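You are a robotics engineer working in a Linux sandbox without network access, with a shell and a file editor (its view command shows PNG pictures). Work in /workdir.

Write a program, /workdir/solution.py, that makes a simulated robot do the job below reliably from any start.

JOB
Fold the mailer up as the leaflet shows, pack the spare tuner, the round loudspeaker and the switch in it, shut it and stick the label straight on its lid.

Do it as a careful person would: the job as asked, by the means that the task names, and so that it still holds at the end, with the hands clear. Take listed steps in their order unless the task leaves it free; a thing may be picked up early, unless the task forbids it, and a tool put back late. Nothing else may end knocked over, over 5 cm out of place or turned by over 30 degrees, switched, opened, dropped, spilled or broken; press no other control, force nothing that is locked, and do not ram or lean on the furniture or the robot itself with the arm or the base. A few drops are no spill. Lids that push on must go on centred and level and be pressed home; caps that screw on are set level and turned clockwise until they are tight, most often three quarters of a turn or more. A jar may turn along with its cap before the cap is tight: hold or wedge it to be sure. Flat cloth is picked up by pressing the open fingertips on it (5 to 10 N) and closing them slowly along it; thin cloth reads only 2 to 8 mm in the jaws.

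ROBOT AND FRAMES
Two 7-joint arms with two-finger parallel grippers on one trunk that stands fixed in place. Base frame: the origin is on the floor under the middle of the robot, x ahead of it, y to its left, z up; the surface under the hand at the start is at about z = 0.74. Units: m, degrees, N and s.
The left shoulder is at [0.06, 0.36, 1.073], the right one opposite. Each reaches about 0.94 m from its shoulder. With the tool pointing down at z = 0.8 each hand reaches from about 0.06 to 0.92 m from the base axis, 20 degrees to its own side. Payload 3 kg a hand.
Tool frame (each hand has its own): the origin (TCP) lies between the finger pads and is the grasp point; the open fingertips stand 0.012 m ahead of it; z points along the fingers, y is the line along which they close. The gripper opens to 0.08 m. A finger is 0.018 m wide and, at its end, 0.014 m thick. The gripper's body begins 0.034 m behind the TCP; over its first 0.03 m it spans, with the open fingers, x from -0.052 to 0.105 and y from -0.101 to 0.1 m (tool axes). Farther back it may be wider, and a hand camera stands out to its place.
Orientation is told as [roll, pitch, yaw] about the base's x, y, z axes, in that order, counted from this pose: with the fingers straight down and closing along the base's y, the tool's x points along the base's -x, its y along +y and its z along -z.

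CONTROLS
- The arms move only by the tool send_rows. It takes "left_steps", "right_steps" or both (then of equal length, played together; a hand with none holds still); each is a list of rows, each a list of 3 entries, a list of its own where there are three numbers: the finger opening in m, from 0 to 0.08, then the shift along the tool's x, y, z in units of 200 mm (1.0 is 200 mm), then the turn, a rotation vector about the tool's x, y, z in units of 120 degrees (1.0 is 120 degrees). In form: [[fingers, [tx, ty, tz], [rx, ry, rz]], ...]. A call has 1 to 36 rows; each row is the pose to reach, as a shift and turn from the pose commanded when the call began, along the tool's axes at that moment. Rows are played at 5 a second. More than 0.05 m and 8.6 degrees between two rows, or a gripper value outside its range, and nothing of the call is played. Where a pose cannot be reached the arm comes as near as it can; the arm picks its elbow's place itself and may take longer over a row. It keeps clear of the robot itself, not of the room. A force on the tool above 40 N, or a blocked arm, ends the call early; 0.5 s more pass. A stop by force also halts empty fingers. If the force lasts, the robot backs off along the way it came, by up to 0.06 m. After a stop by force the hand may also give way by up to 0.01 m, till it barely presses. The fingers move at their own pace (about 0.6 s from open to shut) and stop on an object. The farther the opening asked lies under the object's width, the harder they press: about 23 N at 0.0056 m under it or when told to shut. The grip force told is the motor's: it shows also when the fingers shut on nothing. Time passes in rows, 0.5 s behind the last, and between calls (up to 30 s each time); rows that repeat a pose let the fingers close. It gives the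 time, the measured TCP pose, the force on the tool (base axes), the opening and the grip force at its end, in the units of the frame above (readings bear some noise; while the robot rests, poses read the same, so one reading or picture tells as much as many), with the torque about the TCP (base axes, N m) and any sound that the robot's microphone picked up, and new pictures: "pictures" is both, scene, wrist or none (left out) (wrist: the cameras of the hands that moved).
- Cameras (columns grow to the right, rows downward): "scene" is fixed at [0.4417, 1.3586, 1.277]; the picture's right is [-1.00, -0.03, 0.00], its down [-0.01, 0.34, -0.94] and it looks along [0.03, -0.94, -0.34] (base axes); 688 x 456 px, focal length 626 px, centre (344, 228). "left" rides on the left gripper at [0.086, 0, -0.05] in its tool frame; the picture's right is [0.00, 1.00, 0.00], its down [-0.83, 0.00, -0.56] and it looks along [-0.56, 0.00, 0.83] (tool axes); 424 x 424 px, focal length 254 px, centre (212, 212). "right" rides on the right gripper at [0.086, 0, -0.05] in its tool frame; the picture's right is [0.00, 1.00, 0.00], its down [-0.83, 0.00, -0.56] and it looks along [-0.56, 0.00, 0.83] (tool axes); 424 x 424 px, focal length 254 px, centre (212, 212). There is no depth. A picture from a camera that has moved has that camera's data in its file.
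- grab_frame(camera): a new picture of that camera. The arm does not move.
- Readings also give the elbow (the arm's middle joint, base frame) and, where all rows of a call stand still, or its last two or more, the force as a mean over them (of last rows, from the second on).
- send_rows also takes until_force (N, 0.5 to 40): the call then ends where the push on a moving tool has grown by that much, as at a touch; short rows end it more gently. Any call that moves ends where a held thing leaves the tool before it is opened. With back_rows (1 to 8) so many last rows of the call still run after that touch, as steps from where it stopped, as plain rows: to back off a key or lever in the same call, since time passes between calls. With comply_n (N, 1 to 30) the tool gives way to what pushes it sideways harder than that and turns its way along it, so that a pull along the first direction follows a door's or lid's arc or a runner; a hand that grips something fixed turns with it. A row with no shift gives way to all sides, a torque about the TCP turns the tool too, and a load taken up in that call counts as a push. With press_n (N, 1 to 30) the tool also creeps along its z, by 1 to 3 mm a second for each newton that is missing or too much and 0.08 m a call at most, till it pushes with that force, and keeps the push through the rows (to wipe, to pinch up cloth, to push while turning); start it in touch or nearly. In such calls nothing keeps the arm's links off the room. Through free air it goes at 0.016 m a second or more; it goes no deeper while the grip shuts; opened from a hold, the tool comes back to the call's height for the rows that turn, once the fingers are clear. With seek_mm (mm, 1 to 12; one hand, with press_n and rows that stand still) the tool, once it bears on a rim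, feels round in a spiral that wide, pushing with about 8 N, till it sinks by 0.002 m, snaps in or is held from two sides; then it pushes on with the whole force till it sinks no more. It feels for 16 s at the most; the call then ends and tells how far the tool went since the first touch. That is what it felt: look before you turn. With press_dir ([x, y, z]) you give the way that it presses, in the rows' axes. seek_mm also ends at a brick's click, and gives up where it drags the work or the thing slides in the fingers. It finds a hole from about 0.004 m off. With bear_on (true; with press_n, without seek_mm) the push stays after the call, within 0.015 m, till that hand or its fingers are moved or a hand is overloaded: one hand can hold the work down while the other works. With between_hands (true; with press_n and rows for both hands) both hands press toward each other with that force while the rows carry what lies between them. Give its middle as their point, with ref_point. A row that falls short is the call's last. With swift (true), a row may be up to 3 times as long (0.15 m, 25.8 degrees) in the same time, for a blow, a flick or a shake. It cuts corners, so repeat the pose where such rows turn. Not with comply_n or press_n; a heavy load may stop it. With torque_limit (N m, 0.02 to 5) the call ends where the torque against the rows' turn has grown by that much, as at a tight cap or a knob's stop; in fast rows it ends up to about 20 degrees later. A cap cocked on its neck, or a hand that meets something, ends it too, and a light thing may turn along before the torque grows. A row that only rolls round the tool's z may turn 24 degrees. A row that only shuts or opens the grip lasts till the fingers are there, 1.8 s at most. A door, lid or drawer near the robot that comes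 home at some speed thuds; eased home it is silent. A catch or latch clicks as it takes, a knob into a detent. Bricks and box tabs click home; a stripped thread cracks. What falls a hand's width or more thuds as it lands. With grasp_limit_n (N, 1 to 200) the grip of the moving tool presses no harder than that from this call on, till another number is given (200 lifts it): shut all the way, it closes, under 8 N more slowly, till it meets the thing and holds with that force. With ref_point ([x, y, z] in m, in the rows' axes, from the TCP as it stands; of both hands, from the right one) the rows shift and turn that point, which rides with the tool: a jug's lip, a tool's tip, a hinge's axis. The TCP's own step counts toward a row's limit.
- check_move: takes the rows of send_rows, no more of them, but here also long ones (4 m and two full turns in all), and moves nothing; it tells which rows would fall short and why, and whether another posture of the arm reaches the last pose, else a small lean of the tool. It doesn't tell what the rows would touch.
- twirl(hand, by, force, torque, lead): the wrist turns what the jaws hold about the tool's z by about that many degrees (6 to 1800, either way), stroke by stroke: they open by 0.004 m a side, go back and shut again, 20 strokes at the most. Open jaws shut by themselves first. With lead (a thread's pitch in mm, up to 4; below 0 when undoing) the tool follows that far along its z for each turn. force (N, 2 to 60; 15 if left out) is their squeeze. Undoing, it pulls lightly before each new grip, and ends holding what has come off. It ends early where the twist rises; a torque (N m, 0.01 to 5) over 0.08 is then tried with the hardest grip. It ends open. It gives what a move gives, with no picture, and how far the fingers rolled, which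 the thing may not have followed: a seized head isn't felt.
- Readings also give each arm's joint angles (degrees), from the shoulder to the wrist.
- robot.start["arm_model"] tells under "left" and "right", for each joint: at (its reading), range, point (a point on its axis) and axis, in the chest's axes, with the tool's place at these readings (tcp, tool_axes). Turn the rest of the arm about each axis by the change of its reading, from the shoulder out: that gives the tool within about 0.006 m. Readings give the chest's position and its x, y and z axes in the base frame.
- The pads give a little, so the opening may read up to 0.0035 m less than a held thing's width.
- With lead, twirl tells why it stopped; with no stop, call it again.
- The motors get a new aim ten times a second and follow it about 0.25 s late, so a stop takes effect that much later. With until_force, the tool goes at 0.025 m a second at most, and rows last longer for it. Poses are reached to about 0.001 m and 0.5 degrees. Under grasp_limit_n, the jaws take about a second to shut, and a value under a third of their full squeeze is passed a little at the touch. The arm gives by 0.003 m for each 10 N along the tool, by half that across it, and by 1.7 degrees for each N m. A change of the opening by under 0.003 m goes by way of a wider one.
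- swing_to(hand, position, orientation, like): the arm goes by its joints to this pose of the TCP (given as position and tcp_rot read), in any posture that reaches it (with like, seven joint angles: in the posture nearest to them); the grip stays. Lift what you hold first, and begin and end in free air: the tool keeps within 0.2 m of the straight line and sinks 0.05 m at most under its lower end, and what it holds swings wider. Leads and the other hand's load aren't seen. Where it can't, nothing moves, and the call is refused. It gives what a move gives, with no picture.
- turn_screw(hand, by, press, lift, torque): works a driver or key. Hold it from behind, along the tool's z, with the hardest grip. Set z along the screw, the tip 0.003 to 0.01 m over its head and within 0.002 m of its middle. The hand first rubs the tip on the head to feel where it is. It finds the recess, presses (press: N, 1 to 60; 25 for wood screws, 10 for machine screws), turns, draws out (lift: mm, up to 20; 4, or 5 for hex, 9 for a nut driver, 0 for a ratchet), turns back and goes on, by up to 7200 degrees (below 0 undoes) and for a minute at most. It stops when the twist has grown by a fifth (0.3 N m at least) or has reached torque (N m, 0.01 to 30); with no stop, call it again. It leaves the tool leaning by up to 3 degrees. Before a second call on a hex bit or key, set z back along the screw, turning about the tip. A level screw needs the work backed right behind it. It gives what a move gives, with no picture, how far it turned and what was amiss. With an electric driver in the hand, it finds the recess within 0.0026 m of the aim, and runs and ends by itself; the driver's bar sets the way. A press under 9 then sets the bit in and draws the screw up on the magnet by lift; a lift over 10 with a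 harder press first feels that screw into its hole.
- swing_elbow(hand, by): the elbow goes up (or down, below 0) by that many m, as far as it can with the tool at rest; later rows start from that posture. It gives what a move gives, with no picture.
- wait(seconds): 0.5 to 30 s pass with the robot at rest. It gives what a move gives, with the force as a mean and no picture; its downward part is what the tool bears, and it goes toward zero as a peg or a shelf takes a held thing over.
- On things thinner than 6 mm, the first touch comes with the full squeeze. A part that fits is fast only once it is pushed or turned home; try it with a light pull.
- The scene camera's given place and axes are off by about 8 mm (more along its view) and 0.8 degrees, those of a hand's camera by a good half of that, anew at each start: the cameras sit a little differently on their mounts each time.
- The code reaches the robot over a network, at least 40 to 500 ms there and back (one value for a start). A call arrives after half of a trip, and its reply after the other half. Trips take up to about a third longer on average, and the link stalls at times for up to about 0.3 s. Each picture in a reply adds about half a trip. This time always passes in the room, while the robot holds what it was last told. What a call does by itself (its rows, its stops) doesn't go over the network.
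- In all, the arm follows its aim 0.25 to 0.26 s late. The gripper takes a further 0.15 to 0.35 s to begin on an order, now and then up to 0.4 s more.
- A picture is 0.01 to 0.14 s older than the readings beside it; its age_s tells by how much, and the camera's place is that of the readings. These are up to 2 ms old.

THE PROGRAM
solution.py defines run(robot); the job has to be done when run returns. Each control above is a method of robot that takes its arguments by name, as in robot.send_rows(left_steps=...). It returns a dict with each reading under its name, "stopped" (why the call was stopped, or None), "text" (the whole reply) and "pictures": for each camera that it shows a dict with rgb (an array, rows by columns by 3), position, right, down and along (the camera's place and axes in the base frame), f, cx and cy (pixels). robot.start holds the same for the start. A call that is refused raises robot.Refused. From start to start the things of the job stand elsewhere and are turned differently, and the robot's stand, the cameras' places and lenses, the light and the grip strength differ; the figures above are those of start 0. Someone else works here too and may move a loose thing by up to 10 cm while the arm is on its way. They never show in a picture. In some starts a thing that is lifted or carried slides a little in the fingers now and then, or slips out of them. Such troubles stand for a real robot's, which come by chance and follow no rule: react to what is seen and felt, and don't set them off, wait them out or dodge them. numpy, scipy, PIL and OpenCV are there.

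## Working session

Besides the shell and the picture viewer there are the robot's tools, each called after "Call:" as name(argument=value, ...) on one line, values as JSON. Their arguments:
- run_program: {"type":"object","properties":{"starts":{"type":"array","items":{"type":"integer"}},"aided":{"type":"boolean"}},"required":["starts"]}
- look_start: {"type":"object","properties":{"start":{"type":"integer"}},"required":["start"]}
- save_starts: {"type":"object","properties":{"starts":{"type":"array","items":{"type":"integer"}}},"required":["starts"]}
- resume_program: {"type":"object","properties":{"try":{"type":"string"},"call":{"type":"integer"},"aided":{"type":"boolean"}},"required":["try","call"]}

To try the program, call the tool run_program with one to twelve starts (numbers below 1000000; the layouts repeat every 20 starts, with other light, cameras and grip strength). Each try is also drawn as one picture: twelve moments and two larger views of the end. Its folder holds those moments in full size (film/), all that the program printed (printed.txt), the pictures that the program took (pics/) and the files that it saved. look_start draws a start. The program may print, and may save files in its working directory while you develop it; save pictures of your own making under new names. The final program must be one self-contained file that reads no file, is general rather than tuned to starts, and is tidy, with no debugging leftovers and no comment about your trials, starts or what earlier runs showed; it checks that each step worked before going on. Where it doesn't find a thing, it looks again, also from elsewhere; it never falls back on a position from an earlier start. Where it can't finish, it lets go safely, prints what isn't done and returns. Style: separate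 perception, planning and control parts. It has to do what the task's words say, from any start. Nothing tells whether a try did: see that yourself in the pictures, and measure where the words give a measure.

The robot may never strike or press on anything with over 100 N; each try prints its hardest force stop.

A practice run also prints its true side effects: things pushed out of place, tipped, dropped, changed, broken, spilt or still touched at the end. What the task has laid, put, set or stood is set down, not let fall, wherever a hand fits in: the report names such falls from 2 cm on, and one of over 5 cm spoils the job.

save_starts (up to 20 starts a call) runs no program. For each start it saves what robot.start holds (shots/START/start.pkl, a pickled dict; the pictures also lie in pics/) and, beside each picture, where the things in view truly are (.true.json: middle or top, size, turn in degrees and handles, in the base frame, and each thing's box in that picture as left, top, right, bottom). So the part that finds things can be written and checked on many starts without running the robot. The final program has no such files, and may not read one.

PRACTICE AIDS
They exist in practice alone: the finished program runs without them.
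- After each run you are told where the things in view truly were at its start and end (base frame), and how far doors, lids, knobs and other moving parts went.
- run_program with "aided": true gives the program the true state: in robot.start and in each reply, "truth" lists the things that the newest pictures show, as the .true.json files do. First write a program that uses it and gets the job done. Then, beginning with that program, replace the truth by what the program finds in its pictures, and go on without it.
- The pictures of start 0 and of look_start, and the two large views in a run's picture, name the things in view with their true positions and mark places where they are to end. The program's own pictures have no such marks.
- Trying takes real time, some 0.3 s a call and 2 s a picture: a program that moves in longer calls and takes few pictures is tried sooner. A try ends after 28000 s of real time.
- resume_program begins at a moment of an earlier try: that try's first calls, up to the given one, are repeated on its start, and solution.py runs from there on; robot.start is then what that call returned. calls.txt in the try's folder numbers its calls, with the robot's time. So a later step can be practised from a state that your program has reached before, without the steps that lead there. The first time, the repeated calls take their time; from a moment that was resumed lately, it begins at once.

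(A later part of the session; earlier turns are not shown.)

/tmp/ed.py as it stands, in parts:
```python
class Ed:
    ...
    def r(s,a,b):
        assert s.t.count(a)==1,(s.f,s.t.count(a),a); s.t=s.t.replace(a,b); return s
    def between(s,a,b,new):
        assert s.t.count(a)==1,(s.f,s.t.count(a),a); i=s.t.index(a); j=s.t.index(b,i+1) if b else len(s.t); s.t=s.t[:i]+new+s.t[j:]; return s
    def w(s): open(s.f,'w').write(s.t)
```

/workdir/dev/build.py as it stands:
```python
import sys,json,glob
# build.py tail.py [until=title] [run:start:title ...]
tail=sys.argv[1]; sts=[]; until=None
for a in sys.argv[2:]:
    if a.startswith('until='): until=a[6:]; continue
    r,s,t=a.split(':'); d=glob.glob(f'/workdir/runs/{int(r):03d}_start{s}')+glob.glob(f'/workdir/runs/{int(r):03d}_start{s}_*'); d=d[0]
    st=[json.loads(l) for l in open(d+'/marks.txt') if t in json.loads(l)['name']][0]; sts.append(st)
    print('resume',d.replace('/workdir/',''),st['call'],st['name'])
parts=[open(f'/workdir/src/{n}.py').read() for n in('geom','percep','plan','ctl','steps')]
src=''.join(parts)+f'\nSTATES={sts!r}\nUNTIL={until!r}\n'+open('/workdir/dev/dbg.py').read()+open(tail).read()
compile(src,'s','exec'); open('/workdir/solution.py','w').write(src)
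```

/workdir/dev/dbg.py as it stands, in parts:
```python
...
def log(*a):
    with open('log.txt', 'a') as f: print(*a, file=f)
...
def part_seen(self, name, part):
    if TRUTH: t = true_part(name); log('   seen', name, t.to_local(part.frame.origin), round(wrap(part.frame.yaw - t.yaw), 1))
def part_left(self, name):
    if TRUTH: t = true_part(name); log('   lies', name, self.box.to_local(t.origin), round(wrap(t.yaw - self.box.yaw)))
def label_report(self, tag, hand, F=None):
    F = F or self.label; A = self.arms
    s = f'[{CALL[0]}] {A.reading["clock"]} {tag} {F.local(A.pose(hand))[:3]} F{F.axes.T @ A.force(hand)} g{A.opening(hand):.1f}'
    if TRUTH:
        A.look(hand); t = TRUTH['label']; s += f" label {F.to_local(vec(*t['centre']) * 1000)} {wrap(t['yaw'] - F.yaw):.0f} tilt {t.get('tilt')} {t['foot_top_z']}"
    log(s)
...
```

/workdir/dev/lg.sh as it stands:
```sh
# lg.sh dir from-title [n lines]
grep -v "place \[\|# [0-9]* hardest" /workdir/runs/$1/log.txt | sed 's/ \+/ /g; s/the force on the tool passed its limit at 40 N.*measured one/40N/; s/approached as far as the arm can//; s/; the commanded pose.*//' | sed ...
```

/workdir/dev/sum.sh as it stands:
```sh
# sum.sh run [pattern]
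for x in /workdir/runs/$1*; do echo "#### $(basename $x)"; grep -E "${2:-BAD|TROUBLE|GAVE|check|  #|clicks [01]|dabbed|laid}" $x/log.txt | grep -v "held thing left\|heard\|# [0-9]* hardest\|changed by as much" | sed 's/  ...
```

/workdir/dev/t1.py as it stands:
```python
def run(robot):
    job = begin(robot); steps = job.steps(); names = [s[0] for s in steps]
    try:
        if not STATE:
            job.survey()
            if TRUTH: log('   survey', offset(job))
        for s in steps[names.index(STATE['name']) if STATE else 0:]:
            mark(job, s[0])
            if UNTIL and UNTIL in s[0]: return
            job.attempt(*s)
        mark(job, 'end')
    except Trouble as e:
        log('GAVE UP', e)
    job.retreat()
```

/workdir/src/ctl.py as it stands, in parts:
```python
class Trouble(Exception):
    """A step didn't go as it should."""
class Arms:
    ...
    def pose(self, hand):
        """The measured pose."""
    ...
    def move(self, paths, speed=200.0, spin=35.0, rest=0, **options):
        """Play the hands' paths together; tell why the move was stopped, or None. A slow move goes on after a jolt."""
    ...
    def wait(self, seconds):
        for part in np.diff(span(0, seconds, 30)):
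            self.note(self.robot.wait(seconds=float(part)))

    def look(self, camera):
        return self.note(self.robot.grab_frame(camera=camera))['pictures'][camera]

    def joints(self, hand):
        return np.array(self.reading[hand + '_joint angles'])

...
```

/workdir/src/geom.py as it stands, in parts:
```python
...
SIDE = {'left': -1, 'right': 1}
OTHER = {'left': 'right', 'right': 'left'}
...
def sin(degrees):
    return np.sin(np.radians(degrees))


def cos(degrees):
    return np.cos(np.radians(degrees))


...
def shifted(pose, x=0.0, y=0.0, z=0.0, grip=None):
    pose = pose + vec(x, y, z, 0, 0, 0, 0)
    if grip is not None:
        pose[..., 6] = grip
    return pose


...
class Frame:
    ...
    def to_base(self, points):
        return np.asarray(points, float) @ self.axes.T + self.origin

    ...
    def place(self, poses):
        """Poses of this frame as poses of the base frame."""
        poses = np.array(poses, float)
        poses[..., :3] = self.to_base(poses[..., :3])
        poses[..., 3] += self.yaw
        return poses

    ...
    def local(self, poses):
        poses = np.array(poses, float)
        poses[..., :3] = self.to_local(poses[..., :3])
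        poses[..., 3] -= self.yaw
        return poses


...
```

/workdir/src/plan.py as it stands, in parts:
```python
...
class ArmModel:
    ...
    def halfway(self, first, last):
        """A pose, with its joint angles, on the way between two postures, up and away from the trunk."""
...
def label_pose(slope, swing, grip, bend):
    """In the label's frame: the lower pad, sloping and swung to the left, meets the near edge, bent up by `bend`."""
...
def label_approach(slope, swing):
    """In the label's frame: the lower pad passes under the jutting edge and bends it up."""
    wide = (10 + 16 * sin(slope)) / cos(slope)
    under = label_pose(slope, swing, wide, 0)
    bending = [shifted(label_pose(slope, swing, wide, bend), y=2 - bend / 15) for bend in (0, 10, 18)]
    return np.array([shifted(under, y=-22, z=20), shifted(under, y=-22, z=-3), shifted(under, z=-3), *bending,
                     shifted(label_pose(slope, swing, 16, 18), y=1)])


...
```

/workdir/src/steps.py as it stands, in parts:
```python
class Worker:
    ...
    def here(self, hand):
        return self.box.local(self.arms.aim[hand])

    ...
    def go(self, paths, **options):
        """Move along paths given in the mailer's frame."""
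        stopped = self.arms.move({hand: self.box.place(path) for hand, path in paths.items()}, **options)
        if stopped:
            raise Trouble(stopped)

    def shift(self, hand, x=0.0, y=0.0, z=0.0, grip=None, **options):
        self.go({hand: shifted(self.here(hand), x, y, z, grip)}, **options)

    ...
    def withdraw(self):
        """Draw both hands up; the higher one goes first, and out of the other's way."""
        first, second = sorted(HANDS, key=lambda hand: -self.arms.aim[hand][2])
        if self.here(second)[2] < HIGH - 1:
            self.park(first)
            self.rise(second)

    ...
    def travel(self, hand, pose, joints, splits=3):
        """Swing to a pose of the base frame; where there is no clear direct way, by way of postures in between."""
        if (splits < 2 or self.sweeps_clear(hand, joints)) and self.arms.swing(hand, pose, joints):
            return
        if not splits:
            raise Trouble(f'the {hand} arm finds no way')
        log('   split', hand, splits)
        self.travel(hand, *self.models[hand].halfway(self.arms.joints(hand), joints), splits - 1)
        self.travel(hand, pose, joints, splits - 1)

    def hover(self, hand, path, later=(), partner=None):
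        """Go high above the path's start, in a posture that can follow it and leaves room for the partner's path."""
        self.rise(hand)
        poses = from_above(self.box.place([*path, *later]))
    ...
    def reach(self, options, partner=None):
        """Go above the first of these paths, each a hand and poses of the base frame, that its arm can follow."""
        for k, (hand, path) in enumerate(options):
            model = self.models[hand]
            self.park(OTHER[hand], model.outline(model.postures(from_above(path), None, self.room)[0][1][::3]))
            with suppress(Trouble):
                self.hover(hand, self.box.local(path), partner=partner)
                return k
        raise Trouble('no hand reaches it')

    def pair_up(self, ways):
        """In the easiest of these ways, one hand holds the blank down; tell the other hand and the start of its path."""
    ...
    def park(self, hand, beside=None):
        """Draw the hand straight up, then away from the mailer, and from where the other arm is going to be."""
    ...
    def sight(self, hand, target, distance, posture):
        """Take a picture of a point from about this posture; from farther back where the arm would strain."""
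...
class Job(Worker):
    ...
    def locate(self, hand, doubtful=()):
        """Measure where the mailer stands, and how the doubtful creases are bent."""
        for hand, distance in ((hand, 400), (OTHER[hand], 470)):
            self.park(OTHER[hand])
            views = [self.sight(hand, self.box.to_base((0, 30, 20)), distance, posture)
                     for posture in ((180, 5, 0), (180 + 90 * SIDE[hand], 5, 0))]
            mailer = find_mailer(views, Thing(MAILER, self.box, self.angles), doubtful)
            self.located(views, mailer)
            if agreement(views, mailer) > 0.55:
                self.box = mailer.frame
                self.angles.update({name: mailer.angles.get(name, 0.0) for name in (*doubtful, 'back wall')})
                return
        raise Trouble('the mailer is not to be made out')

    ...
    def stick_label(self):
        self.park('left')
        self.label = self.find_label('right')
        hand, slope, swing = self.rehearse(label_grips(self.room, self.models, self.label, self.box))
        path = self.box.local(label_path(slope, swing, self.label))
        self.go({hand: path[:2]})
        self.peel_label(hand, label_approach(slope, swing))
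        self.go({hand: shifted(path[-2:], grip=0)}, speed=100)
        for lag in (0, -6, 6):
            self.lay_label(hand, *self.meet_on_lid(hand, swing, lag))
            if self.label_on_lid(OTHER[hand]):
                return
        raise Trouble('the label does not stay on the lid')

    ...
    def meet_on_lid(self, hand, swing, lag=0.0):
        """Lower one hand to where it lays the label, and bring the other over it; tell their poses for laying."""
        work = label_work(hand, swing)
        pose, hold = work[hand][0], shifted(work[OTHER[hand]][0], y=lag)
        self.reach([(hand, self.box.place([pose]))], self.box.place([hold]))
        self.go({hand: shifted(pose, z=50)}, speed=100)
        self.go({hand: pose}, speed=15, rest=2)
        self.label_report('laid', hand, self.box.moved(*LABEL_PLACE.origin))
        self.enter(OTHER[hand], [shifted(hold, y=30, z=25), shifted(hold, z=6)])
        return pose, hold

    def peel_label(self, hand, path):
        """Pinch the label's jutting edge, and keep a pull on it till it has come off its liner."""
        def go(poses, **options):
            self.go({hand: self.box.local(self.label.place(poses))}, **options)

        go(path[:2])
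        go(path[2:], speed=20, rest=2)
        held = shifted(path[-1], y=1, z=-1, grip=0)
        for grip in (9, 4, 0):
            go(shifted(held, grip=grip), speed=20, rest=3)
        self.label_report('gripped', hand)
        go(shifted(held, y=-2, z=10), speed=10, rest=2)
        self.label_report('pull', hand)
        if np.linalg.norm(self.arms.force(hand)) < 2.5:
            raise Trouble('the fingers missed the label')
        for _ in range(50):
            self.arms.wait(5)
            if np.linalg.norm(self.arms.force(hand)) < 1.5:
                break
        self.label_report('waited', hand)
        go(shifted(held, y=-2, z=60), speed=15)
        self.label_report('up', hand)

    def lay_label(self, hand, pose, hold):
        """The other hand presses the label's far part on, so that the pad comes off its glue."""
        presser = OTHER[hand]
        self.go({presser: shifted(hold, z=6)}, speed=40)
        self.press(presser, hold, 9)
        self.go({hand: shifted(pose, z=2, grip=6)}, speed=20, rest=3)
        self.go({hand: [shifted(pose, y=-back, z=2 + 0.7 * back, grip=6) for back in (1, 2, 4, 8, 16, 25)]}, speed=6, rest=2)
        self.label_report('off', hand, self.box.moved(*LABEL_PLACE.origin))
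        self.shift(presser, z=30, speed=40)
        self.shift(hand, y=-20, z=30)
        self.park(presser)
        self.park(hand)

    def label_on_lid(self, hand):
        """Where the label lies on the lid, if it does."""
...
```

```bash
cd /workdir && cp -r src old/src_0420 && cat dev/ed.py && python - <<'E'
exec(open('/workdir/dev/ed.py').read())
Ed('plan').r('''    """In the label's frame: the lower pad passes under the jutting edge and bends it up."""''',
'''    """In the label's frame: the lower pad passes under the jutting edge, and bends it up till it lies between the jaws."""''').r(
'''    return np.array([shifted(under, y=-22, z=20), shifted(under, y=-22, z=-3), shifted(under, z=-3), *bending,
                     shifted(label_pose(slope, swing, 16, 18), y=1)])''',
'''    deeper = 2.5 - abs(swing) / 25
    return np.array([shifted(under, y=-22, z=20), shifted(under, y=-22, z=-3), shifted(under, z=-3), *bending,
                     shifted(label_pose(slope, swing, 16, 18), y=1),
                     shifted(label_pose(slope, swing, 0, slope), y=deeper * cos(slope), z=-deeper * sin(slope), grip=14)])''').w()
Ed('steps').between('''    def peel_label(self, hand, path):''','''    def lay_label(''','''    def peel_label(self, hand, path):
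        """Pinch the label's jutting edge and draw it up; a label that creeps in the jaws for long is pinched anew."""
        path = self.box.local(self.label.place(path))
        self.go({hand: path[:2]})
        self.go({hand: path[2:]}, speed=20, rest=2)
        for _ in range(5):
            for grip in (9, 4, 0):
                self.go({hand: shifted(path[-1], grip=grip)}, speed=10, rest=3)
            self.label_report('gripped', hand)
            if self.pull_free(hand, 4.5):
                self.shift(hand, z=50, until_force=6)
                self.label_report('up', hand)
                return
            self.shift(hand, z=-2, grip=9, rest=3)
        raise Trouble('the label does not come off its liner')

    def pull_free(self, hand, newtons):
        """Keep up a pull that is too light to tip the feeder; tell whether the label has come off."""
        bottom, felt = self.here(hand)[2], False
        for _ in range(32):
            force = self.force(hand)
            slack = np.linalg.norm(force) < 1.5
            if slack and self.here(hand)[2] > bottom + 8:
                if not felt:
                    raise Trouble('the fingers missed the label')
                return True
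            felt = felt or force[2] < -2
            self.shift(hand, *0.25 * (force + (0, 0, newtons)), speed=10)
            self.arms.wait(0.5 if slack else 4)
            self.label_report('pull', hand, None, False)
        return False

''').r('''        self.go({hand: shifted(pose, z=50)}, speed=100)
        self.go({hand: pose}, speed=15, rest=2)
''','''        self.go({hand: shifted(pose, y=20, z=45)}, speed=100)
        self.go({hand: [shifted(pose, y=20, z=24), shifted(pose, y=9, z=7), pose]}, speed=15, rest=2)
''').r('''        """Lower one hand to where it lays the label, and bring the other over it; tell their poses for laying."""''',
'''        """Trail the label onto the lid, and bring the other hand over it; tell the hands' poses for laying."""''').r(
'''        self.reach([(hand, self.box.place([pose]))], self.box.place([hold]))''','''        self.reach([(hand, self.box.place([shifted(pose, y=20, z=45), pose]))], self.box.place([hold]))''').r(
'''        """Swing to a pose of the base frame; where there is no clear direct way, by way of postures in between."""''',
'''        """Swing to a pose of the base frame; where there is no clear way, by postures in between, at last in a line."""''').r(
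'''        if not splits:
            raise Trouble(f'the {hand} arm finds no way')
        log('   split', hand, splits)
        self.travel(hand, *self.models[hand].halfway(self.arms.joints(hand), joints), splits - 1)
        self.travel(hand, pose, joints, splits - 1)
''','''        log('   split', hand, splits)
        if splits:
            self.travel(hand, *self.models[hand].halfway(self.arms.joints(hand), joints), splits - 1)
            self.travel(hand, pose, joints, splits - 1)
        elif self.arms.move({hand: np.r_[pose[:6], self.arms.aim[hand][6]]}):
            raise Trouble(f'the {hand} arm finds no way')
''').r('''        for hand, distance in ((hand, 400), (OTHER[hand], 470)):
            self.park(OTHER[hand])
            views = [self.sight(hand, self.box.to_base((0, 30, 20)), distance, posture)
                     for posture in ((180, 5, 0), (180 + 90 * SIDE[hand], 5, 0))]
''','''        for hand, distance in ((hand, 400), (OTHER[hand], 470), (hand, 540)):
            try:
                self.park(OTHER[hand])
                views = [self.sight(hand, self.box.to_base((0, 30, 20)), distance, posture)
                         for posture in ((180, 5, 0), (180 + 90 * SIDE[hand], 5, 0))]
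            except Trouble:
                continue
''').r('''            self.lay_label(hand, *self.meet_on_lid(hand, swing, lag))
            if self.label_on_lid(OTHER[hand]):
                return
''','''            with suppress(Trouble):
                self.lay_label(hand, *self.meet_on_lid(hand, swing, lag))
                if self.label_on_lid(OTHER[hand]):
                    return
            self.withdraw()
''').w()
s=open('dev/dbg.py').read()
s=s.replace("def label_report(self, tag, hand, F=None):","def label_report(self, tag, hand, F=None, look=True):").replace("    if TRUTH:\n        A.look(hand); t = TRUTH['label']","    if TRUTH and look:\n        A.look(hand); t = TRUTH['label']")
open('dev/dbg.py','w').write(s)
E
python dev/build.py dev/t1.py; grep -n "def stick_label" -A16 src/steps.py
```

```text
class Ed:
    def __init__(s,n): s.f=f'/workdir/{n}' if '/' in n else f'/workdir/src/{n}.py'; s.t=open(s.f).read()
    def r(s,a,b):
        assert s.t.count(a)==1,(s.f,s.t.count(a),a); s.t=s.t.replace(a,b); return s
    def between(s,a,b,new):
        assert s.t.count(a)==1,(s.f,s.t.count(a),a); i=s.t.index(a); j=s.t.index(b,i+1) if b else len(s.t); s.t=s.t[:i]+new+s.t[j:]; return s
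    def w(s): open(s.f,'w').write(s.t)
589:    def stick_label(self):
590-        self.park('left')
591-        self.label = self.find_label('right')
592-        hand, slope, swing = self.rehearse(label_grips(self.room, self.models, self.label, self.box))
593-        path = self.box.local(label_path(slope, swing, self.label))
594-        self.go({hand: path[:2]})
595-        self.peel_label(hand, label_approach(slope, swing))
596-        self.go({hand: shifted(path[-2:], grip=0)}, speed=100)
597-        for lag in (0, -6, 6):
598-            with suppress(Trouble):
599-                self.lay_label(hand, *self.meet_on_lid(hand, swing, lag))
600-                if self.label_on_lid(OTHER[hand]):
601-                    return
602-            self.withdraw()
603-        raise Trouble('the label does not stay on the lid')
604-
605-    def rehearse(self, grips):
```

Call:
run_program(starts=[25,29,30,36], aided=true)

```text
start 25: the program ran to its end; ended at 1687 s after 743 calls; force stops 1, the hardest at 40 N; side effects: spare tuner was let fall 2 cm into its place; picture: runs/081_start25/film.png
truly, at the start (base frame, m): mailer middle [0.461, -0.034, 0.741], turned -64.0 degrees; spare tuner middle [0.737, 0.243, 0.753], turned -43.0 degrees; mailer inside top [0.464, -0.033, 0.743], turned -64.0 degrees; round loudspeaker middle [0.675, 0.294, 0.757], turned -133.0 degrees; switch middle [0.616, 0.347, 0.755], turned -133.0 degrees; label middle [0.522, -0.421, 0.815], turned -99.0 degrees; mailer left lid wing middle [0.56, 0.128, 0.741], turned to 0.0 degrees (shut 90.0, open 0.0); mailer left inner wall middle [0.38, 0.129, 0.741], turned to 0.0 degrees (shut 90.0, open 0.0); order board middle [0.675, 0.294, 0.743], turned -133.0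 degrees; mailer left back ear middle [0.482, 0.102, 0.741], turned to 0.0 degrees (shut 90.0, open 0.0); mailer right inner wall middle [0.541, -0.198, 0.741], turned to 0.0 degrees (shut 90.0, open 0.0); mailer left wall top middle [0.394, 0.102, 0.741], turned to 0.0 degrees (shut 90.0, open 0.0); mailer right wall top middle [0.527, -0.171, 0.741], turned to 0.0 degrees (shut 90.0, open 0.0); label feeder middle [0.571, -0.429, 0.777], turned -99.0 degrees; mailer right back ear middle [0.582, -0.101, 0.741], turned to 0.0 degrees (shut 90.0, open 0.0); mailer left outer wall middle [0.407, 0.074, 0.741], turned to -0.0 degrees (shut 90.0, open 0.0)
truly, at the end (base frame, m): label middle [0.577, 0.088, 0.796], turned -79.0 degrees; mailer lid middle [0.575, 0.104, 0.794], turned to 91.7 degrees (shut 90.0, open 0.0); mailer right wall top middle [0.592, 0.015, 0.797], turned to 90.0 degrees (shut 90.0, open 0.0); mailer left wall top middle [0.557, 0.192, 0.797], turned to 90.5 degrees (shut 90.0, open 0.0); mailer right lid wing middle [0.59, 0.026, 0.774], turned to 99.4 degrees (shut 90.0, open 0.0); mailer back wall middle [0.627, 0.114, 0.769], turned to 90.9 degrees (shut 90.0, open 0.0); mailer right inner wall middle [0.591, 0.019, 0.77], turned to 89.2 degrees (shut 90.0, open 0.0); mailer front wall middle [0.521, 0.093, 0.769], turned to 88.9 degrees (shut 90.0, open 0.0); mailer tuck flap middle [0.525, 0.094, 0.768], turned to 87.8 degrees (shut 90.0, open 0.0); mailer right outer wall middle [0.592, 0.012, 0.769], turned to 89.5 degrees (shut 90.0, open 0.0); mailer left inner wall middle [0.558, 0.188, 0.769], turned to 88.8 degrees (shut 90.0, open 0.0); mailer left outer wall middle [0.557, 0.195, 0.769], turned to 89.5 degrees (shut 90.0, open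 0.0); mailer left front ear middle [0.527, 0.186, 0.768], turned to 89.4 degrees (shut 90.0, open 0.0); label feeder middle [0.571, -0.429, 0.777], turned -99.0 degrees; order board middle [0.675, 0.294, 0.743], turned -133.0 degrees; mailer leaflet middle [0.881, -0.11, 0.873], turned -99.0 degrees
truly, parts that move: mailer left lid wing turns from 90 (shut) to 0 (open) degrees: 0 at the start, 0 to 165.8 on the way, 97.7 at the end; mailer left inner wall turns from 90 (shut) to 0 (open) degrees: 0 at the start, 0 to 108.8 on the way, 88.8 at the end; mailer left back ear turns from 90 (shut) to 0 (open) degrees: 0 at the start, -3.7 to 160 on the way, 89.5 at the end; mailer right inner wall turns from 90 (shut) to 0 (open) degrees: 0 at the start, 0 to 116.6 on the way, 89.2 at the end; mailer left wall top turns from 90 (shut) to 0 (open) degrees: 0 at the start, -0.2 to 99.2 on the way, 90.5 at the end; mailer right wall top turns from 90 (shut) to 0 (open) degrees: 0 at the start, 0 to 94 on the way, 90 at the end; mailer right back ear turns from 90 (shut) to 0 (open) degrees: 0 at the start, -1.2 to 160.3 on the way, 89.5 at the end; mailer left outer wall turns from 90 (shut) to 0 (open) degrees: -0 at the start, -0.1 to 90.5 on the way, 89.5 at the end
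pack the tuner: the left hand does not hold the tuner

start 29: the program ran to its end; ended at 1245 s after 609 calls; force stops 2, the hardest at 40 N; side effects: pc tuner was dropped, not set down; spare tuner was let fall 5 cm into its place; picture: runs/081_start29/film.png
truly, at the start (base frame, m): mailer middle [0.345, 0.073, 0.741], turned -83.0 degrees; spare tuner middle [0.432, 0.495, 0.753], turned 65.0 degrees; mailer inside top [0.349, 0.073, 0.743], turned -83.0 degrees; round loudspeaker middle [0.402, 0.42, 0.757], turned -25.0 degrees; switch middle [0.369, 0.347, 0.755], turned -25.0 degrees; label middle [0.432, -0.363, 0.815], turned -104.0 degrees; mailer right lid wing middle [0.517, -0.009, 0.741], turned to 0.0 degrees (shut 90.0, open 0.0); mailer right back ear middle [0.438, -0.03, 0.741], turned to 0.0 degrees (shut 90.0, open 0.0); mailer right outer wall middle [0.36, -0.047, 0.741], turned to -0.0 degrees (shut 90.0, open 0.0); mailer right wall top middle [0.363, -0.078, 0.741], turned to 0.0 degrees (shut 90.0, open 0.0); mailer lid middle [0.504, 0.092, 0.741], turned to -0.0 degrees (shut 90.0, open 0.0); mailer back wall middle [0.426, 0.083, 0.741], turned to -0.0 degrees (shut 90.0, open 0.0); mailer right inner wall middle [0.367, -0.108, 0.741], turned to 0.0 degrees (shut 90.0, open 0.0); mailer tuck flap middle [0.579, 0.102, 0.741], turned to -0.0 degrees (shut 90.0, open 0.0); mailer right front ear middle [0.28, -0.049, 0.741], turned to -0.0 degrees (shut 90.0, open 0.0); mailer leaflet middle [0.783, -0.049, 0.873], turned -97.0 degrees
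truly, at the end (base frame, m): mailer middle [0.496, 0.136, 0.741], turned -77.0 degrees; spare tuner middle [0.49, 0.085, 0.75], turned -84.0 degrees; mailer inside top [0.5, 0.137, 0.743], turned -77.0 degrees; round loudspeaker middle [0.514, 0.155, 0.754], turned 88.0 degrees; switch middle [0.479, -0.041, 0.749], turned -30.0 degrees; label middle [0.432, -0.363, 0.815], turned -104.0 degrees; mailer tuck flap middle [0.554, 0.149, 0.924], turned to 8.6 degrees (shut 90.0, open 0.0); mailer left lid wing middle [0.53, 0.248, 0.849], turned to 0.2 degrees (shut 90.0, open 0.0); mailer lid middle [0.553, 0.149, 0.848], turned to -0.5 degrees (shut 90.0, open 0.0); mailer left wall top middle [0.476, 0.224, 0.796], turned to 92.7 degrees (shut 90.0, open 0.0); mailer right lid wing middle [0.576, 0.05, 0.849], turned to 0.4 degrees (shut 90.0, open 0.0); label feeder middle [0.481, -0.375, 0.777], turned -104.0 degrees; mailer left outer wall middle [0.475, 0.227, 0.769], turned to 89.5 degrees (shut 90.0, open 0.0); mailer back wall middle [0.549, 0.148, 0.769], turned to 87.4 degrees (shut 90.0, open 0.0); mailer right wall top middle [0.516, 0.048, 0.796], turned to 93.2 degrees (shut 90.0, open 0.0); mailer front wall middle [0.444, 0.124, 0.769], turned to 90.0 degrees (shut 90.0, open 0.0)
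truly, parts that move: mailer right lid wing turns from 90 (shut) to 0 (open) degrees: 0 at the start, 0 to 0.7 on the way, 0.4 at the end; mailer right back ear turns from 90 (shut) to 0 (open) degrees: 0 at the start, -1.2 to 157.8 on the way, 89.4 at the end; mailer right outer wall turns from 90 (shut) to 0 (open) degrees: -0 at the start, -0 to 90.7 on the way, 89.5 at the end; mailer right wall top turns from 90 (shut) to 0 (open) degrees: 0 at the start, 0 to 95.1 on the way, 93.2 at the end; mailer lid turns from 90 (shut) to 0 (open) degrees: -0 at the start, -1.3 to 13.5 on the way, -0.5 at the end; mailer back wall turns from 90 (shut) to 0 (open) degrees: -0 at the start, -0.1 to 88.2 on the way, 87.4 at the end; mailer right inner wall turns from 90 (shut) to 0 (open) degrees: 0 at the start, 0 to 114.3 on the way, 86 at the end; mailer tuck flap turns from 90 (shut) to 0 (open) degrees: -0 at the start, -0 to 8.6 on the way, 8.6 at the end
pack the switch: the switch is not seen in the mailer
pack the switch: the switch is not to be seen
pack the switch: the switch is not to be seen
pack the switch: the switch is not to be seen
pack the switch: the switch is not to be seen
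pack the switch: the switch is not to be seen

start 30: the program ran to its end; ended at 1361 s after 656 calls; force stops 0; side effects: none; picture: runs/081_start30/film.png
truly, at the start (base frame, m): mailer middle [0.482, -0.186, 0.741], turned -10.0 degrees; spare tuner middle [0.616, 0.338, 0.753], turned 98.0 degrees; mailer inside top [0.482, -0.182, 0.743], turned -10.0 degrees; round loudspeaker middle [0.631, 0.26, 0.757], turned 8.0 degrees; switch middle [0.643, 0.181, 0.755], turned 8.0 degrees; label middle [0.456, -0.449, 0.815], turned -76.0 degrees; label feeder middle [0.504, -0.437, 0.777], turned -76.0 degrees; mailer right front ear middle [0.578, -0.285, 0.741], turned to -0.0 degrees (shut 90.0, open 0.0); mailer front wall middle [0.467, -0.266, 0.741], turned to 0.0 degrees (shut 90.0, open 0.0); mailer right wall top middle [0.631, -0.214, 0.741], turned to 0.0 degrees (shut 90.0, open 0.0); mailer right outer wall middle [0.601, -0.208, 0.741], turned to -0.0 degrees (shut 90.0, open 0.0); mailer right inner wall middle [0.661, -0.219, 0.741], turned to 0.0 degrees (shut 90.0, open 0.0); order board middle [0.631, 0.26, 0.743], turned 8.0 degrees; mailer right back ear middle [0.607, -0.128, 0.741], turned to 0.0 degrees (shut 90.0, open 0.0); mailer left front ear middle [0.356, -0.244, 0.741], turned to -0.0 degrees (shut 90.0, open 0.0); mailer tuck flap middle [0.525, 0.046, 0.741], turned to -0.0 degrees (shut 90.0, open 0.0)
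truly, at the end (base frame, m): mailer middle [0.441, 0.046, 0.741], turned -70.0 degrees; spare tuner middle [0.389, 0.312, 0.747], turned 114.0 degrees; mailer inside top [0.445, 0.048, 0.743], turned -70.0 degrees; round loudspeaker middle [0.445, 0.045, 0.754], turned 120.0 degrees; switch middle [0.643, 0.181, 0.755], turned 8.0 degrees; label middle [0.456, -0.449, 0.815], turned -76.0 degrees; mailer tuck flap middle [0.503, 0.069, 0.924], turned to 0.9 degrees (shut 90.0, open 0.0); mailer left lid wing middle [0.464, 0.163, 0.849], turned to -0.4 degrees (shut 90.0, open 0.0); mailer lid middle [0.498, 0.067, 0.848], turned to -0.1 degrees (shut 90.0, open 0.0); mailer left wall top middle [0.411, 0.131, 0.796], turned to 92.4 degrees (shut 90.0, open 0.0); mailer right lid wing middle [0.533, -0.029, 0.849], turned to 0.5 degrees (shut 90.0, open 0.0); mailer left outer wall middle [0.409, 0.134, 0.769], turned to 89.5 degrees (shut 90.0, open 0.0); mailer back wall middle [0.493, 0.065, 0.769], turned to 86.2 degrees (shut 90.0, open 0.0); mailer right wall top middle [0.472, -0.039, 0.796], turned to 91.8 degrees (shut 90.0, open 0.0); mailer front wall middle [0.391, 0.028, 0.769], turned to 89.9 degrees (shut 90.0, open 0.0); label feeder middle [0.504, -0.437, 0.777], turned -76.0 degrees
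truly, parts that move: mailer right front ear turns from 90 (shut) to 0 (open) degrees: -0 at the start, -1 to 160.5 on the way, 89.5 at the end; mailer front wall turns from 90 (shut) to 0 (open) degrees: 0 at the start, 0 to 141.1 on the way, 89.9 at the end; mailer right wall top turns from 90 (shut) to 0 (open) degrees: 0 at the start, 0 to 94.2 on the way, 91.8 at the end; mailer right outer wall turns from 90 (shut) to 0 (open) degrees: -0 at the start, -0 to 90.6 on the way, 89.5 at the end; mailer right inner wall turns from 90 (shut) to 0 (open) degrees: 0 at the start, 0 to 110.1 on the way, 87.4 at the end; mailer right back ear turns from 90 (shut) to 0 (open) degrees: 0 at the start, -1.2 to 160.6 on the way, 89.4 at the end; mailer left front ear turns from 90 (shut) to 0 (open) degrees: -0 at the start, -9.8 to 159.9 on the way, 89.5 at the end; mailer tuck flap turns from 90 (shut) to 0 (open) degrees: -0 at the start, -0 to 2.4 on the way, 0.9 at the end
close the left side: not as it should be: left outer wall
pack the tuner: the left hand does not hold the tuner
pack the tuner: the tuner is not to be seen
pack the tuner: the tuner is not to be seen
pack the tuner: the tuner is not to be seen
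pack the tuner: the tuner is not to be seen
pack the tuner: the tuner is not to be seen

start 36: the program ran to its end; ended at 1498 s after 669 calls; force stops 0; side effects: none; picture: runs/081_start36/film.png
truly, at the start (base frame, m): mailer middle [0.436, -0.097, 0.741], turned -15.0 degrees; spare tuner middle [0.423, 0.311, 0.753], turned -158.0 degrees; mailer inside top [0.437, -0.093, 0.743], turned -15.0 degrees; round loudspeaker middle [0.495, 0.346, 0.757], turned 112.0 degrees; switch middle [0.569, 0.377, 0.755], turned 112.0 degrees; label middle [0.436, -0.42, 0.815], turned -99.0 degrees; order board middle [0.495, 0.346, 0.743], turned 112.0 degrees; mailer tuck flap middle [0.496, 0.132, 0.741], turned to -0.0 degrees (shut 90.0, open 0.0); mailer right outer wall middle [0.553, -0.127, 0.741], turned to -0.0 degrees (shut 90.0, open 0.0); mailer right wall top middle [0.583, -0.135, 0.741], turned to 0.0 degrees (shut 90.0, open 0.0); mailer right back ear middle [0.566, -0.048, 0.741], turned to 0.0 degrees (shut 90.0, open 0.0); mailer right front ear middle [0.525, -0.203, 0.741], turned to -0.0 degrees (shut 90.0, open 0.0); mailer right inner wall middle [0.612, -0.143, 0.741], turned to 0.0 degrees (shut 90.0, open 0.0); mailer back wall middle [0.456, -0.018, 0.741], turned to -0.0 degrees (shut 90.0, open 0.0); mailer front wall middle [0.415, -0.175, 0.741], turned to 0.0 degrees (shut 90.0, open 0.0); mailer right lid wing middle [0.575, 0.033, 0.741], turned to 0.0 degrees (shut 90.0, open 0.0)
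truly, at the end (base frame, m): mailer middle [0.574, 0.119, 0.741], turned -79.0 degrees; label middle [0.574, 0.104, 0.796], turned -79.0 degrees; mailer lid middle [0.574, 0.119, 0.794], turned to 91.5 degrees (shut 90.0, open 0.0); mailer right wall top middle [0.59, 0.03, 0.796], turned to 91.4 degrees (shut 90.0, open 0.0); mailer left wall top middle [0.557, 0.207, 0.796], turned to 91.0 degrees (shut 90.0, open 0.0); mailer right lid wing middle [0.589, 0.04, 0.774], turned to 94.3 degrees (shut 90.0, open 0.0); mailer back wall middle [0.626, 0.129, 0.769], turned to 91.0 degrees (shut 90.0, open 0.0); mailer front wall middle [0.521, 0.109, 0.769], turned to 88.9 degrees (shut 90.0, open 0.0); mailer tuck flap middle [0.524, 0.109, 0.768], turned to 88.0 degrees (shut 90.0, open 0.0); mailer right inner wall middle [0.59, 0.034, 0.769], turned to 87.9 degrees (shut 90.0, open 0.0); mailer right outer wall middle [0.591, 0.027, 0.769], turned to 89.5 degrees (shut 90.0, open 0.0); mailer left inner wall middle [0.558, 0.204, 0.769], turned to 88.2 degrees (shut 90.0, open 0.0); mailer left outer wall middle [0.556, 0.211, 0.769], turned to 89.5 degrees (shut 90.0, open 0.0); mailer leaflet middle [0.832, -0.035, 0.873], turned -91.0 degrees; label feeder middle [0.485, -0.427, 0.777], turned -99.0 degrees; order board middle [0.495, 0.346, 0.743], turned 112.0 degrees
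truly, parts that move: mailer tuck flap turns from 90 (shut) to 0 (open) degrees: -0 at the start, -0 to 111.8 on the way, 88 at the end; mailer right outer wall turns from 90 (shut) to 0 (open) degrees: -0 at the start, -0 to 90.5 on the way, 89.5 at the end; mailer right wall top turns from 90 (shut) to 0 (open) degrees: 0 at the start, 0 to 94 on the way, 91.4 at the end; mailer right back ear turns from 90 (shut) to 0 (open) degrees: 0 at the start, -1.2 to 158.5 on the way, 89.5 at the end; mailer right front ear turns from 90 (shut) to 0 (open) degrees: -0 at the start, -10.3 to 161.6 on the way, 89.5 at the end; mailer right inner wall turns from 90 (shut) to 0 (open) degrees: 0 at the start, 0 to 113.4 on the way, 87.9 at the end; mailer back wall turns from 90 (shut) to 0 (open) degrees: -0 at the start, -0.1 to 91.4 on the way, 91 at the end; mailer front wall turns from 90 (shut) to 0 (open) degrees: 0 at the start, 0 to 141.2 on the way, 88.9 at the end
```

```bash
cd /workdir; N=10 W=150 sh dev/sum.sh 081 "BAD|TROUBLE|GAVE|  #|clicks [01]|dabbed|laid|gripped \[| up \[" ; cat runs/081*/printed.txt | cut -c1-150 | head
```

```text
#### 081_start25
 # 47 stopped in row 2 (left hand): 40N
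 clicks 0
TROUBLE the left hand does not hold the tuner [ 14.3 27.6 25.6 125.5 -33.8 43.5 65.9] [ 3.4 -38.9 0.4 157.1 0.3 61.7 -0.2]
[618] 1442.1 laid [ -2.2 -28.1 22.1] F[ 0. -0.3 0.2] g0.0 label [ 491.9 -148.6 19.5] -20 tilt 0 [0.815, 0.816]
[634] 1473.2 gripped [ -2.3 -26.5 11.8] F[-0. -0.5 0.1] g0.5 label [-0.3 -0.3 7. ] 0 tilt 0 [0.815, 0.829]
[674] 1566.0 up [ -2.8 -30. 68.3] F[ 0.1 -0.3 -0.1] g0.5 label [-0.5 -5.4 48. ] 0 tilt 43 [0.84, 0.886]
[682] 1581.6 laid [ -1.3 -28.4 22. ] F[ 0.1 -0.4 0. ] g0.5 label [ 0.9 -0.4 11.5] 0 tilt 11 [0.797, 0.818]
[737] 1680.2 dabbed [ 27.2 -21.5 48.3] F[ 0.6 0.7 -1.1] g0.1 label [2.1 0.4 0.5] 0 tilt 3 [0.794, 0.798]
#### 081_start29
 # 41 stopped in row 5 (left hand): 40N
 # 53 stopped in row 2 (left hand): 40N
 clicks 0
TROUBLE the switch is not seen in the mailer [ 25.9 2. 14.2 126.5 14.7 43.5 29.8] [ 8.2 -35.4 0.5 154.8 0.2 60.6 -0.2]
[439] LOCATED 0.85 d(-3.6,-0.2,-0.4) BAD BOX
TROUBLE the switch is not to be seen [ 2.9 -19.3 -1.9 138.4 16.4 61.3 -96.9] [ 8.2 -35.4 0.5 154.8 0.2 60.6 -0.2]
TROUBLE the switch is not to be seen [ 2.1 -19.3 -1.7 138.3 16.4 61.8 -97.4] [ 8.2 -35.4 0.5 154.8 0.2 60.6 -0.2]
TROUBLE the switch is not to be seen [ 2.5 -19.3 -2.2 138.3 16.4 62. -97.6] [ 8.2 -35.4 0.5 154.8 0.2 60.6 -0.3]
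TROUBLE the switch is not to be seen [ 2.6 -19.3 -2.2 138.3 16.3 61.9 -97. ] [ 8.2 -35.4 0.5 154.8 0.2 60.6 -0.3]
TROUBLE the switch is not to be seen [ 1.9 -19.3 -1.6 138.4 16.5 61.9 -97.5] [ 8.2 -35.4 0.5 154.8 0.2 60.6 -0.3]
#### 081_start30
 clicks 0
TROUBLE the left hand does not hold the tuner [ 98.4 30.7 -52.9 137.6 28.7 40.6 42.2] [ 45.5 -54.8 -29.7 161.3 -25.4 71.3 22.5]
TROUBLE the tuner is not to be seen [ 16.4 -27.9 -2.6 146.6 15.7 58.5 -83.7] [ 45.5 -54.7 -29.7 161.2 -25.3 71.3 22.4]
TROUBLE the tuner is not to be seen [ 16.7 -27.8 -2.8 146.5 15.6 58.5 -83.6] [ 45.4 -54.6 -29.6 161.2 -25.2 71.2 22.3]
TROUBLE the tuner is not to be seen [ 16.5 -27.8 -2.7 146.4 15.8 58.7 -83.6] [ 45.3 -54.6 -29.6 161.3 -25.2 71.2 22.3]
TROUBLE the tuner is not to be seen [ 16.3 -27.9 -2.4 146.6 15.8 58.4 -83.6] [ 45.3 -54.6 -29.5 161.3 -25.1 71.2 22.2]
TROUBLE the tuner is not to be seen [ 16.4 -27.8 -2.6 146.5 15.7 58.5 -83.7] [ 45.2 -54.5 -29.5 161.3 -25.1 71.2 22.2]
GAVE UP six attempts failed
#### 081_start36
 clicks 0
[551] 1275.6 laid [ 0.9 -28.4 23.2] F[-0.1 0.2 -0.1] g0.0 label [ 490.8 -233.4 19.5] -20 tilt 0 [0.815, 0.816]
[567] 1308.6 gripped [ 0.4 -22. 15. ] F[-0.3 2. 2.1] g0.3 label [ 0.2 -0.7 9. ] -0 tilt 0 [0.815, 0.834]
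[603] 1383.4 up [ -0.1 -23.9 74. ] F[ 0.4 0.4 -0.4] g0.3 label [-0.9 -6.9 48. ] -0 tilt 58 [0.835, 0.892]
[611] 1400.4 laid [ 0.2 -29.2 23. ] F[ 0. -0.2 -0.4] g0.3 label [-1. -2. 12.5] -1 tilt 14 [0.797, 0.82]
[663] 1491.2 dabbed [ 26.1 -25.4 47.5] F[-0.4 -0.1 -0.3] g0.0 label [ 1.1 -1.4 0.5] 0 tilt 3 [0.794, 0.798]
pack the tuner: the left hand does not hold the tuner
pack the switch: the switch is not seen in the mailer
pack the switch: the switch is not to be seen
pack the switch: the switch is not to be seen
pack the switch: the switch is not to be seen
pack the switch: the switch is not to be seen
pack the switch: the switch is not to be seen
close the left side: not as it should be: left outer wall
pack the tuner: the left hand does not hold the tuner
pack the tuner: the tuner is not to be seen
```

```bash
cd /workdir && for s in 25 29 30; do echo "### $s"; grep -v "place \[\|# [0-9]* hardest" runs/081_start$s/log.txt | sed 's/ \+/ /g; s/ | d(.*//; s/; the commanded pose.*//' | sed -n "/== pack the loud/,/== fold the left w/p" | cut -c1-170 | head -34; done
```

```text
### 25
== pack the loudspeaker call 349 clock 896.9
 part grips [(0.8, 'left', 0), (0.9, 'left', 2), (1.3, 'left', 1)]
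 seen loudspeaker [-0.5 0.5 0. ] 125.2
[368] held l:[-294.5 192.5 28.7] F[-0.1 0.1 0.1] g33.1
[370] down l:[5.5 4.6 29.6] F[0.9 -0.4 -0.1] g33.1
 lies loudspeaker [6. 6.9 3. ] -35
 lies_at [0.68, 0.7, 0.72]
== pack the tuner call 376 clock 942.1
 split left 3
 split left 2
 part grips [(0.5, 'left', 1), (0.7, 'left', 0)]
 seen tuner [ 0.9 -1.1 0. ] 1.0
[401] held l:[-231.6 247.7 24.1] F[0.1 -0.1 0.2] g39.5
 # 402 stopped in row 19 (left hand): the held thing left the tool
TROUBLE the left hand does not hold the tuner [ 14.3 27.6 25.6 125.5 -33.8 43.5 65.9] [ 3.4 -38.9 0.4 157.1 0.3 61.7 -0.2]
[412] LOCATED 0.86 d(-0.2,-0.4,0.1) 
 split right 3
[433] gripped r:[90.2 -27.9 40.5] F[-0.1 -0.1 0.2] g9.2
[434] dragged r:[89.7 -28.4 41.5] F[0.1 0.1 0.8] g9.2
 part grips [(0.7, 'left', 0), (0.9, 'left', 1)]
 seen tuner [-3.3 -0.2 0. ] -0.6
[447] held l:[-321.5 -22.9 17.5] F[-0.1 0.1 0. ] g39.3
 # 450 stopped in row 2 (left hand): the force on the tool changed by as much as was asked
[450] down l:[-41.6 -16.2 45.1] F[-1.7 1.1 -0.6] g39.3
 # 451 stopped in row 1 (left hand): the force on the tool changed by as much as was asked
[451] down l:[-41.4 -16.2 45.1] F[-0.3 0.6 1.2] g39.4
 # 452 stopped in row 1 (left hand): the force on the tool changed by as much as was asked
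[452] down l:[-41.1 -16. 45. ] F[0.6 0.6 0. ] g39.3
 # 453 stopped in row 1 (left hand): the force on the tool changed by as much as was asked
[453] down l:[-41.5 -16.1 44.9] F[-0.1 0.8 -0.1] g39.3
 lies tuner [-46. -5. 3.] -90
 lies_at [0.66, 0.67, 0.68]
== pack the switch call 459 clock 1090.7
 split left 3
### 29
== pack the loudspeaker call 352 clock 860.9
 part grips [(1.8, 'left', 3), (5.1, 'left', 1), (18.7, 'left', 2)]
 split left 3
 seen loudspeaker [-0.6 0.3 0. ] 18.2
[372] held l:[-393.7 -92.3 26.7] F[0.1 -0.1 -0.1] g33.1
[374] down l:[5.4 3.6 28.6] F[0.1 -0.3 -0.3] g33.1
 lies loudspeaker [5.2 7. 3. ] 162
 lies_at [0.7, 0.71, 0.73]
== pack the tuner call 380 clock 905.4
 part grips [(0.6, 'left', 0), (0.8, 'left', 1)]
 seen tuner [-3.4 0.4 0. ] 0.3
[397] held l:[-469.6 -73.2 23. ] F[0. -0.2 0.1] g38.8
 # 399 stopped in row 1 (left hand): the force on the tool changed by as much as was asked
[399] down l:[-34.8 -17.2 76.6] F[-0.5 -1. 2.1] g38.8
 lies tuner [-55.8 -3. 3. ] 97
 lies_at [0.64, 0.68, 0.7]
== pack the switch call 405 clock 943.9
 lever 0.88 1.52
 part grips [(8.7, 'left', 0), (8.7, 'left', 1), (16.4, 'right', 1)]
 posture left [ 1. -43. 0. 164. 0. 60. -25.] strain 8.7 [5.3 0.2 0. 0. 0. 0. 0.2 2.5 0.1 0.3]
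 seen switch [-9.4 0.4 0. ] 0.0
[422] held l:[-320.7 -133.4 24.5] F[0. 0.1 0. ] g21.4
 # 424 stopped in row 2 (left hand): the force on the tool changed by as much as was asked
[424] down l:[46.9 -15.7 37.9] F[0.2 -0.6 0.9] g21.4
 # 425 stopped in row 1 (left hand): the force on the tool changed by as much as was asked
[425] down l:[47.2 -15.5 37.9] F[0.1 0.7 0.4] g21.4
 # 426 stopped in row 1 (left hand): the force on the tool changed by as much as was asked
[426] down l:[47.1 -15.5 37.7] F[0.9 -0. 0.9] g21.4
 # 427 stopped in row 1 (left hand): the force on the tool changed by as much as was asked
[427] down l:[47.5 -16.4 37.7] F[-0.8 0.4 0.1] g21.4
 lies switch [ 71.2 -15. 0. ] 60
 lies_at [0.08, 0.09, 0.12]
TROUBLE the switch is not seen in the mailer [ 25.9 2. 14.2 126.5 14.7 43.5 29.8] [ 8.2 -35.4 0.5 154.8 0.2 60.6 -0.2]
[439] LOCATED 0.85 d(-3.6,-0.2,-0.4) BAD BOX
### 30
== pack the loudspeaker call 409 clock 971.1
 posture right [ 91. -6. -43. 135. -34. 39. 72.] strain 3.2 [0.3 0.5 0. 0. 0. 0. 2.3 0. 0.1 0. ]
[425] gripped r:[90.1 -27.8 40.9] F[0. -0.1 0.2] g9.4
[426] dragged r:[90.3 -27.3 42.5] F[0.9 0.1 -0.1] g9.2
 part grips [(20.1, 'left', 3), (21.8, 'left', 1), (27.8, 'left', 0)]
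 posture left [ 32. 9. -27. 116. 19. 57. -98.] strain 19.9 [12.9 2.1 0. 0. 0. 0.1 1.7 0.3 2.7 0.1]
 seen loudspeaker [1.1 1.2 0. ] -10.8
[439] held l:[-138. 260.6 27.2] F[-0.1 0.1 0.1] g32.9
[441] down l:[3.8 5.3 27.4] F[-0.2 -0.6 -0.1] g32.9
 lies loudspeaker [3.4 9.4 3. ] -170
 lies_at [0.71, 0.72, 0.74]
== pack the tuner call 447 clock 1040.4
 split left 3
 split left 2
 part grips [(11.6, 'left', 0), (11.9, 'left', 1), (52.6, 'right', 1)]
 posture left [ -24. 8. 27. 116. -4. 57. -167.] strain 11.6 [4.5 2.5 0. 0. 0. 0. 2.6 1.6 0.3 0.2]
 check left left hand would fall short: row 21, 22, 23, 24, 25, 26, 27, 28, 29 (row 21: the arm would meet the robot's body; short by 0.009 m and 87.0 degrees; another po
 check left left hand would fall short: row 21, 22, 23, 24, 25, 26, 27, 28, 29 (row 21: the arm would meet the robot's body; short by 0.009 m and 87.0 degrees; another po
 check left left hand would fall short: row 21, 22, 23, 24, 25, 26, 27, 28, 29 (row 21: the arm would meet the robot's body; short by 0.009 m and 87.0 degrees; another po
 check left left hand would fall short: row 21, 22, 23, 24, 25, 26, 27, 28, 29 (row 21: the arm would meet the robot's body; short by 0.009 m and 87.0 degrees; another po
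 posture left [ 49. 4. -47. 122. 3. 55. 8.] strain 11.8 [4.4 2.3 0. 0. 0. 0. 2.7 2. 0.3 0.1]
 seen tuner [-2.7 -0.7 0. ] 179.9
[475] held l:[-216.6 258.7 24. ] F[-0.3 -0.1 0. ] g38.8
 # 476 stopped in row 14 (left hand): the held thing left the tool
TROUBLE the left hand does not hold the tuner [ 98.4 30.7 -52.9 137.6 28.7 40.6 42.2] [ 45.5 -54.8 -29.7 161.3 -25.4 71.3 22.5]
[486] LOCATED 0.86 d(0.6,-0.3,0.5) 
TROUBLE the tuner is not to be seen [ 16.4 -27.9 -2.6 146.6 15.7 58.5 -83.7] [ 45.5 -54.7 -29.7 161.2 -25.3 71.3 22.4]
[520] LOCATED 0.90 d(0.6,-0.2,0.2) 
TROUBLE the tuner is not to be seen [ 16.7 -27.8 -2.8 146.5 15.6 58.5 -83.6] [ 45.4 -54.6 -29.6 161.2 -25.2 71.2 22.3]
[554] LOCATED 0.82 d(0.4,-0.4,0.8) 
TROUBLE the tuner is not to be seen [ 16.5 -27.8 -2.7 146.4 15.8 58.7 -83.6] [ 45.3 -54.6 -29.6 161.3 -25.2 71.2 22.3]
[588] LOCATED 0.89 d(0.6,0.1,0.2) 
TROUBLE the tuner is not to be seen [ 16.3 -27.9 -2.4 146.6 15.8 58.4 -83.6] [ 45.3 -54.6 -29.5 161.3 -25.1 71.2 22.2]
[622] LOCATED 0.84 d(0.4,-0.3,0.8) 
```

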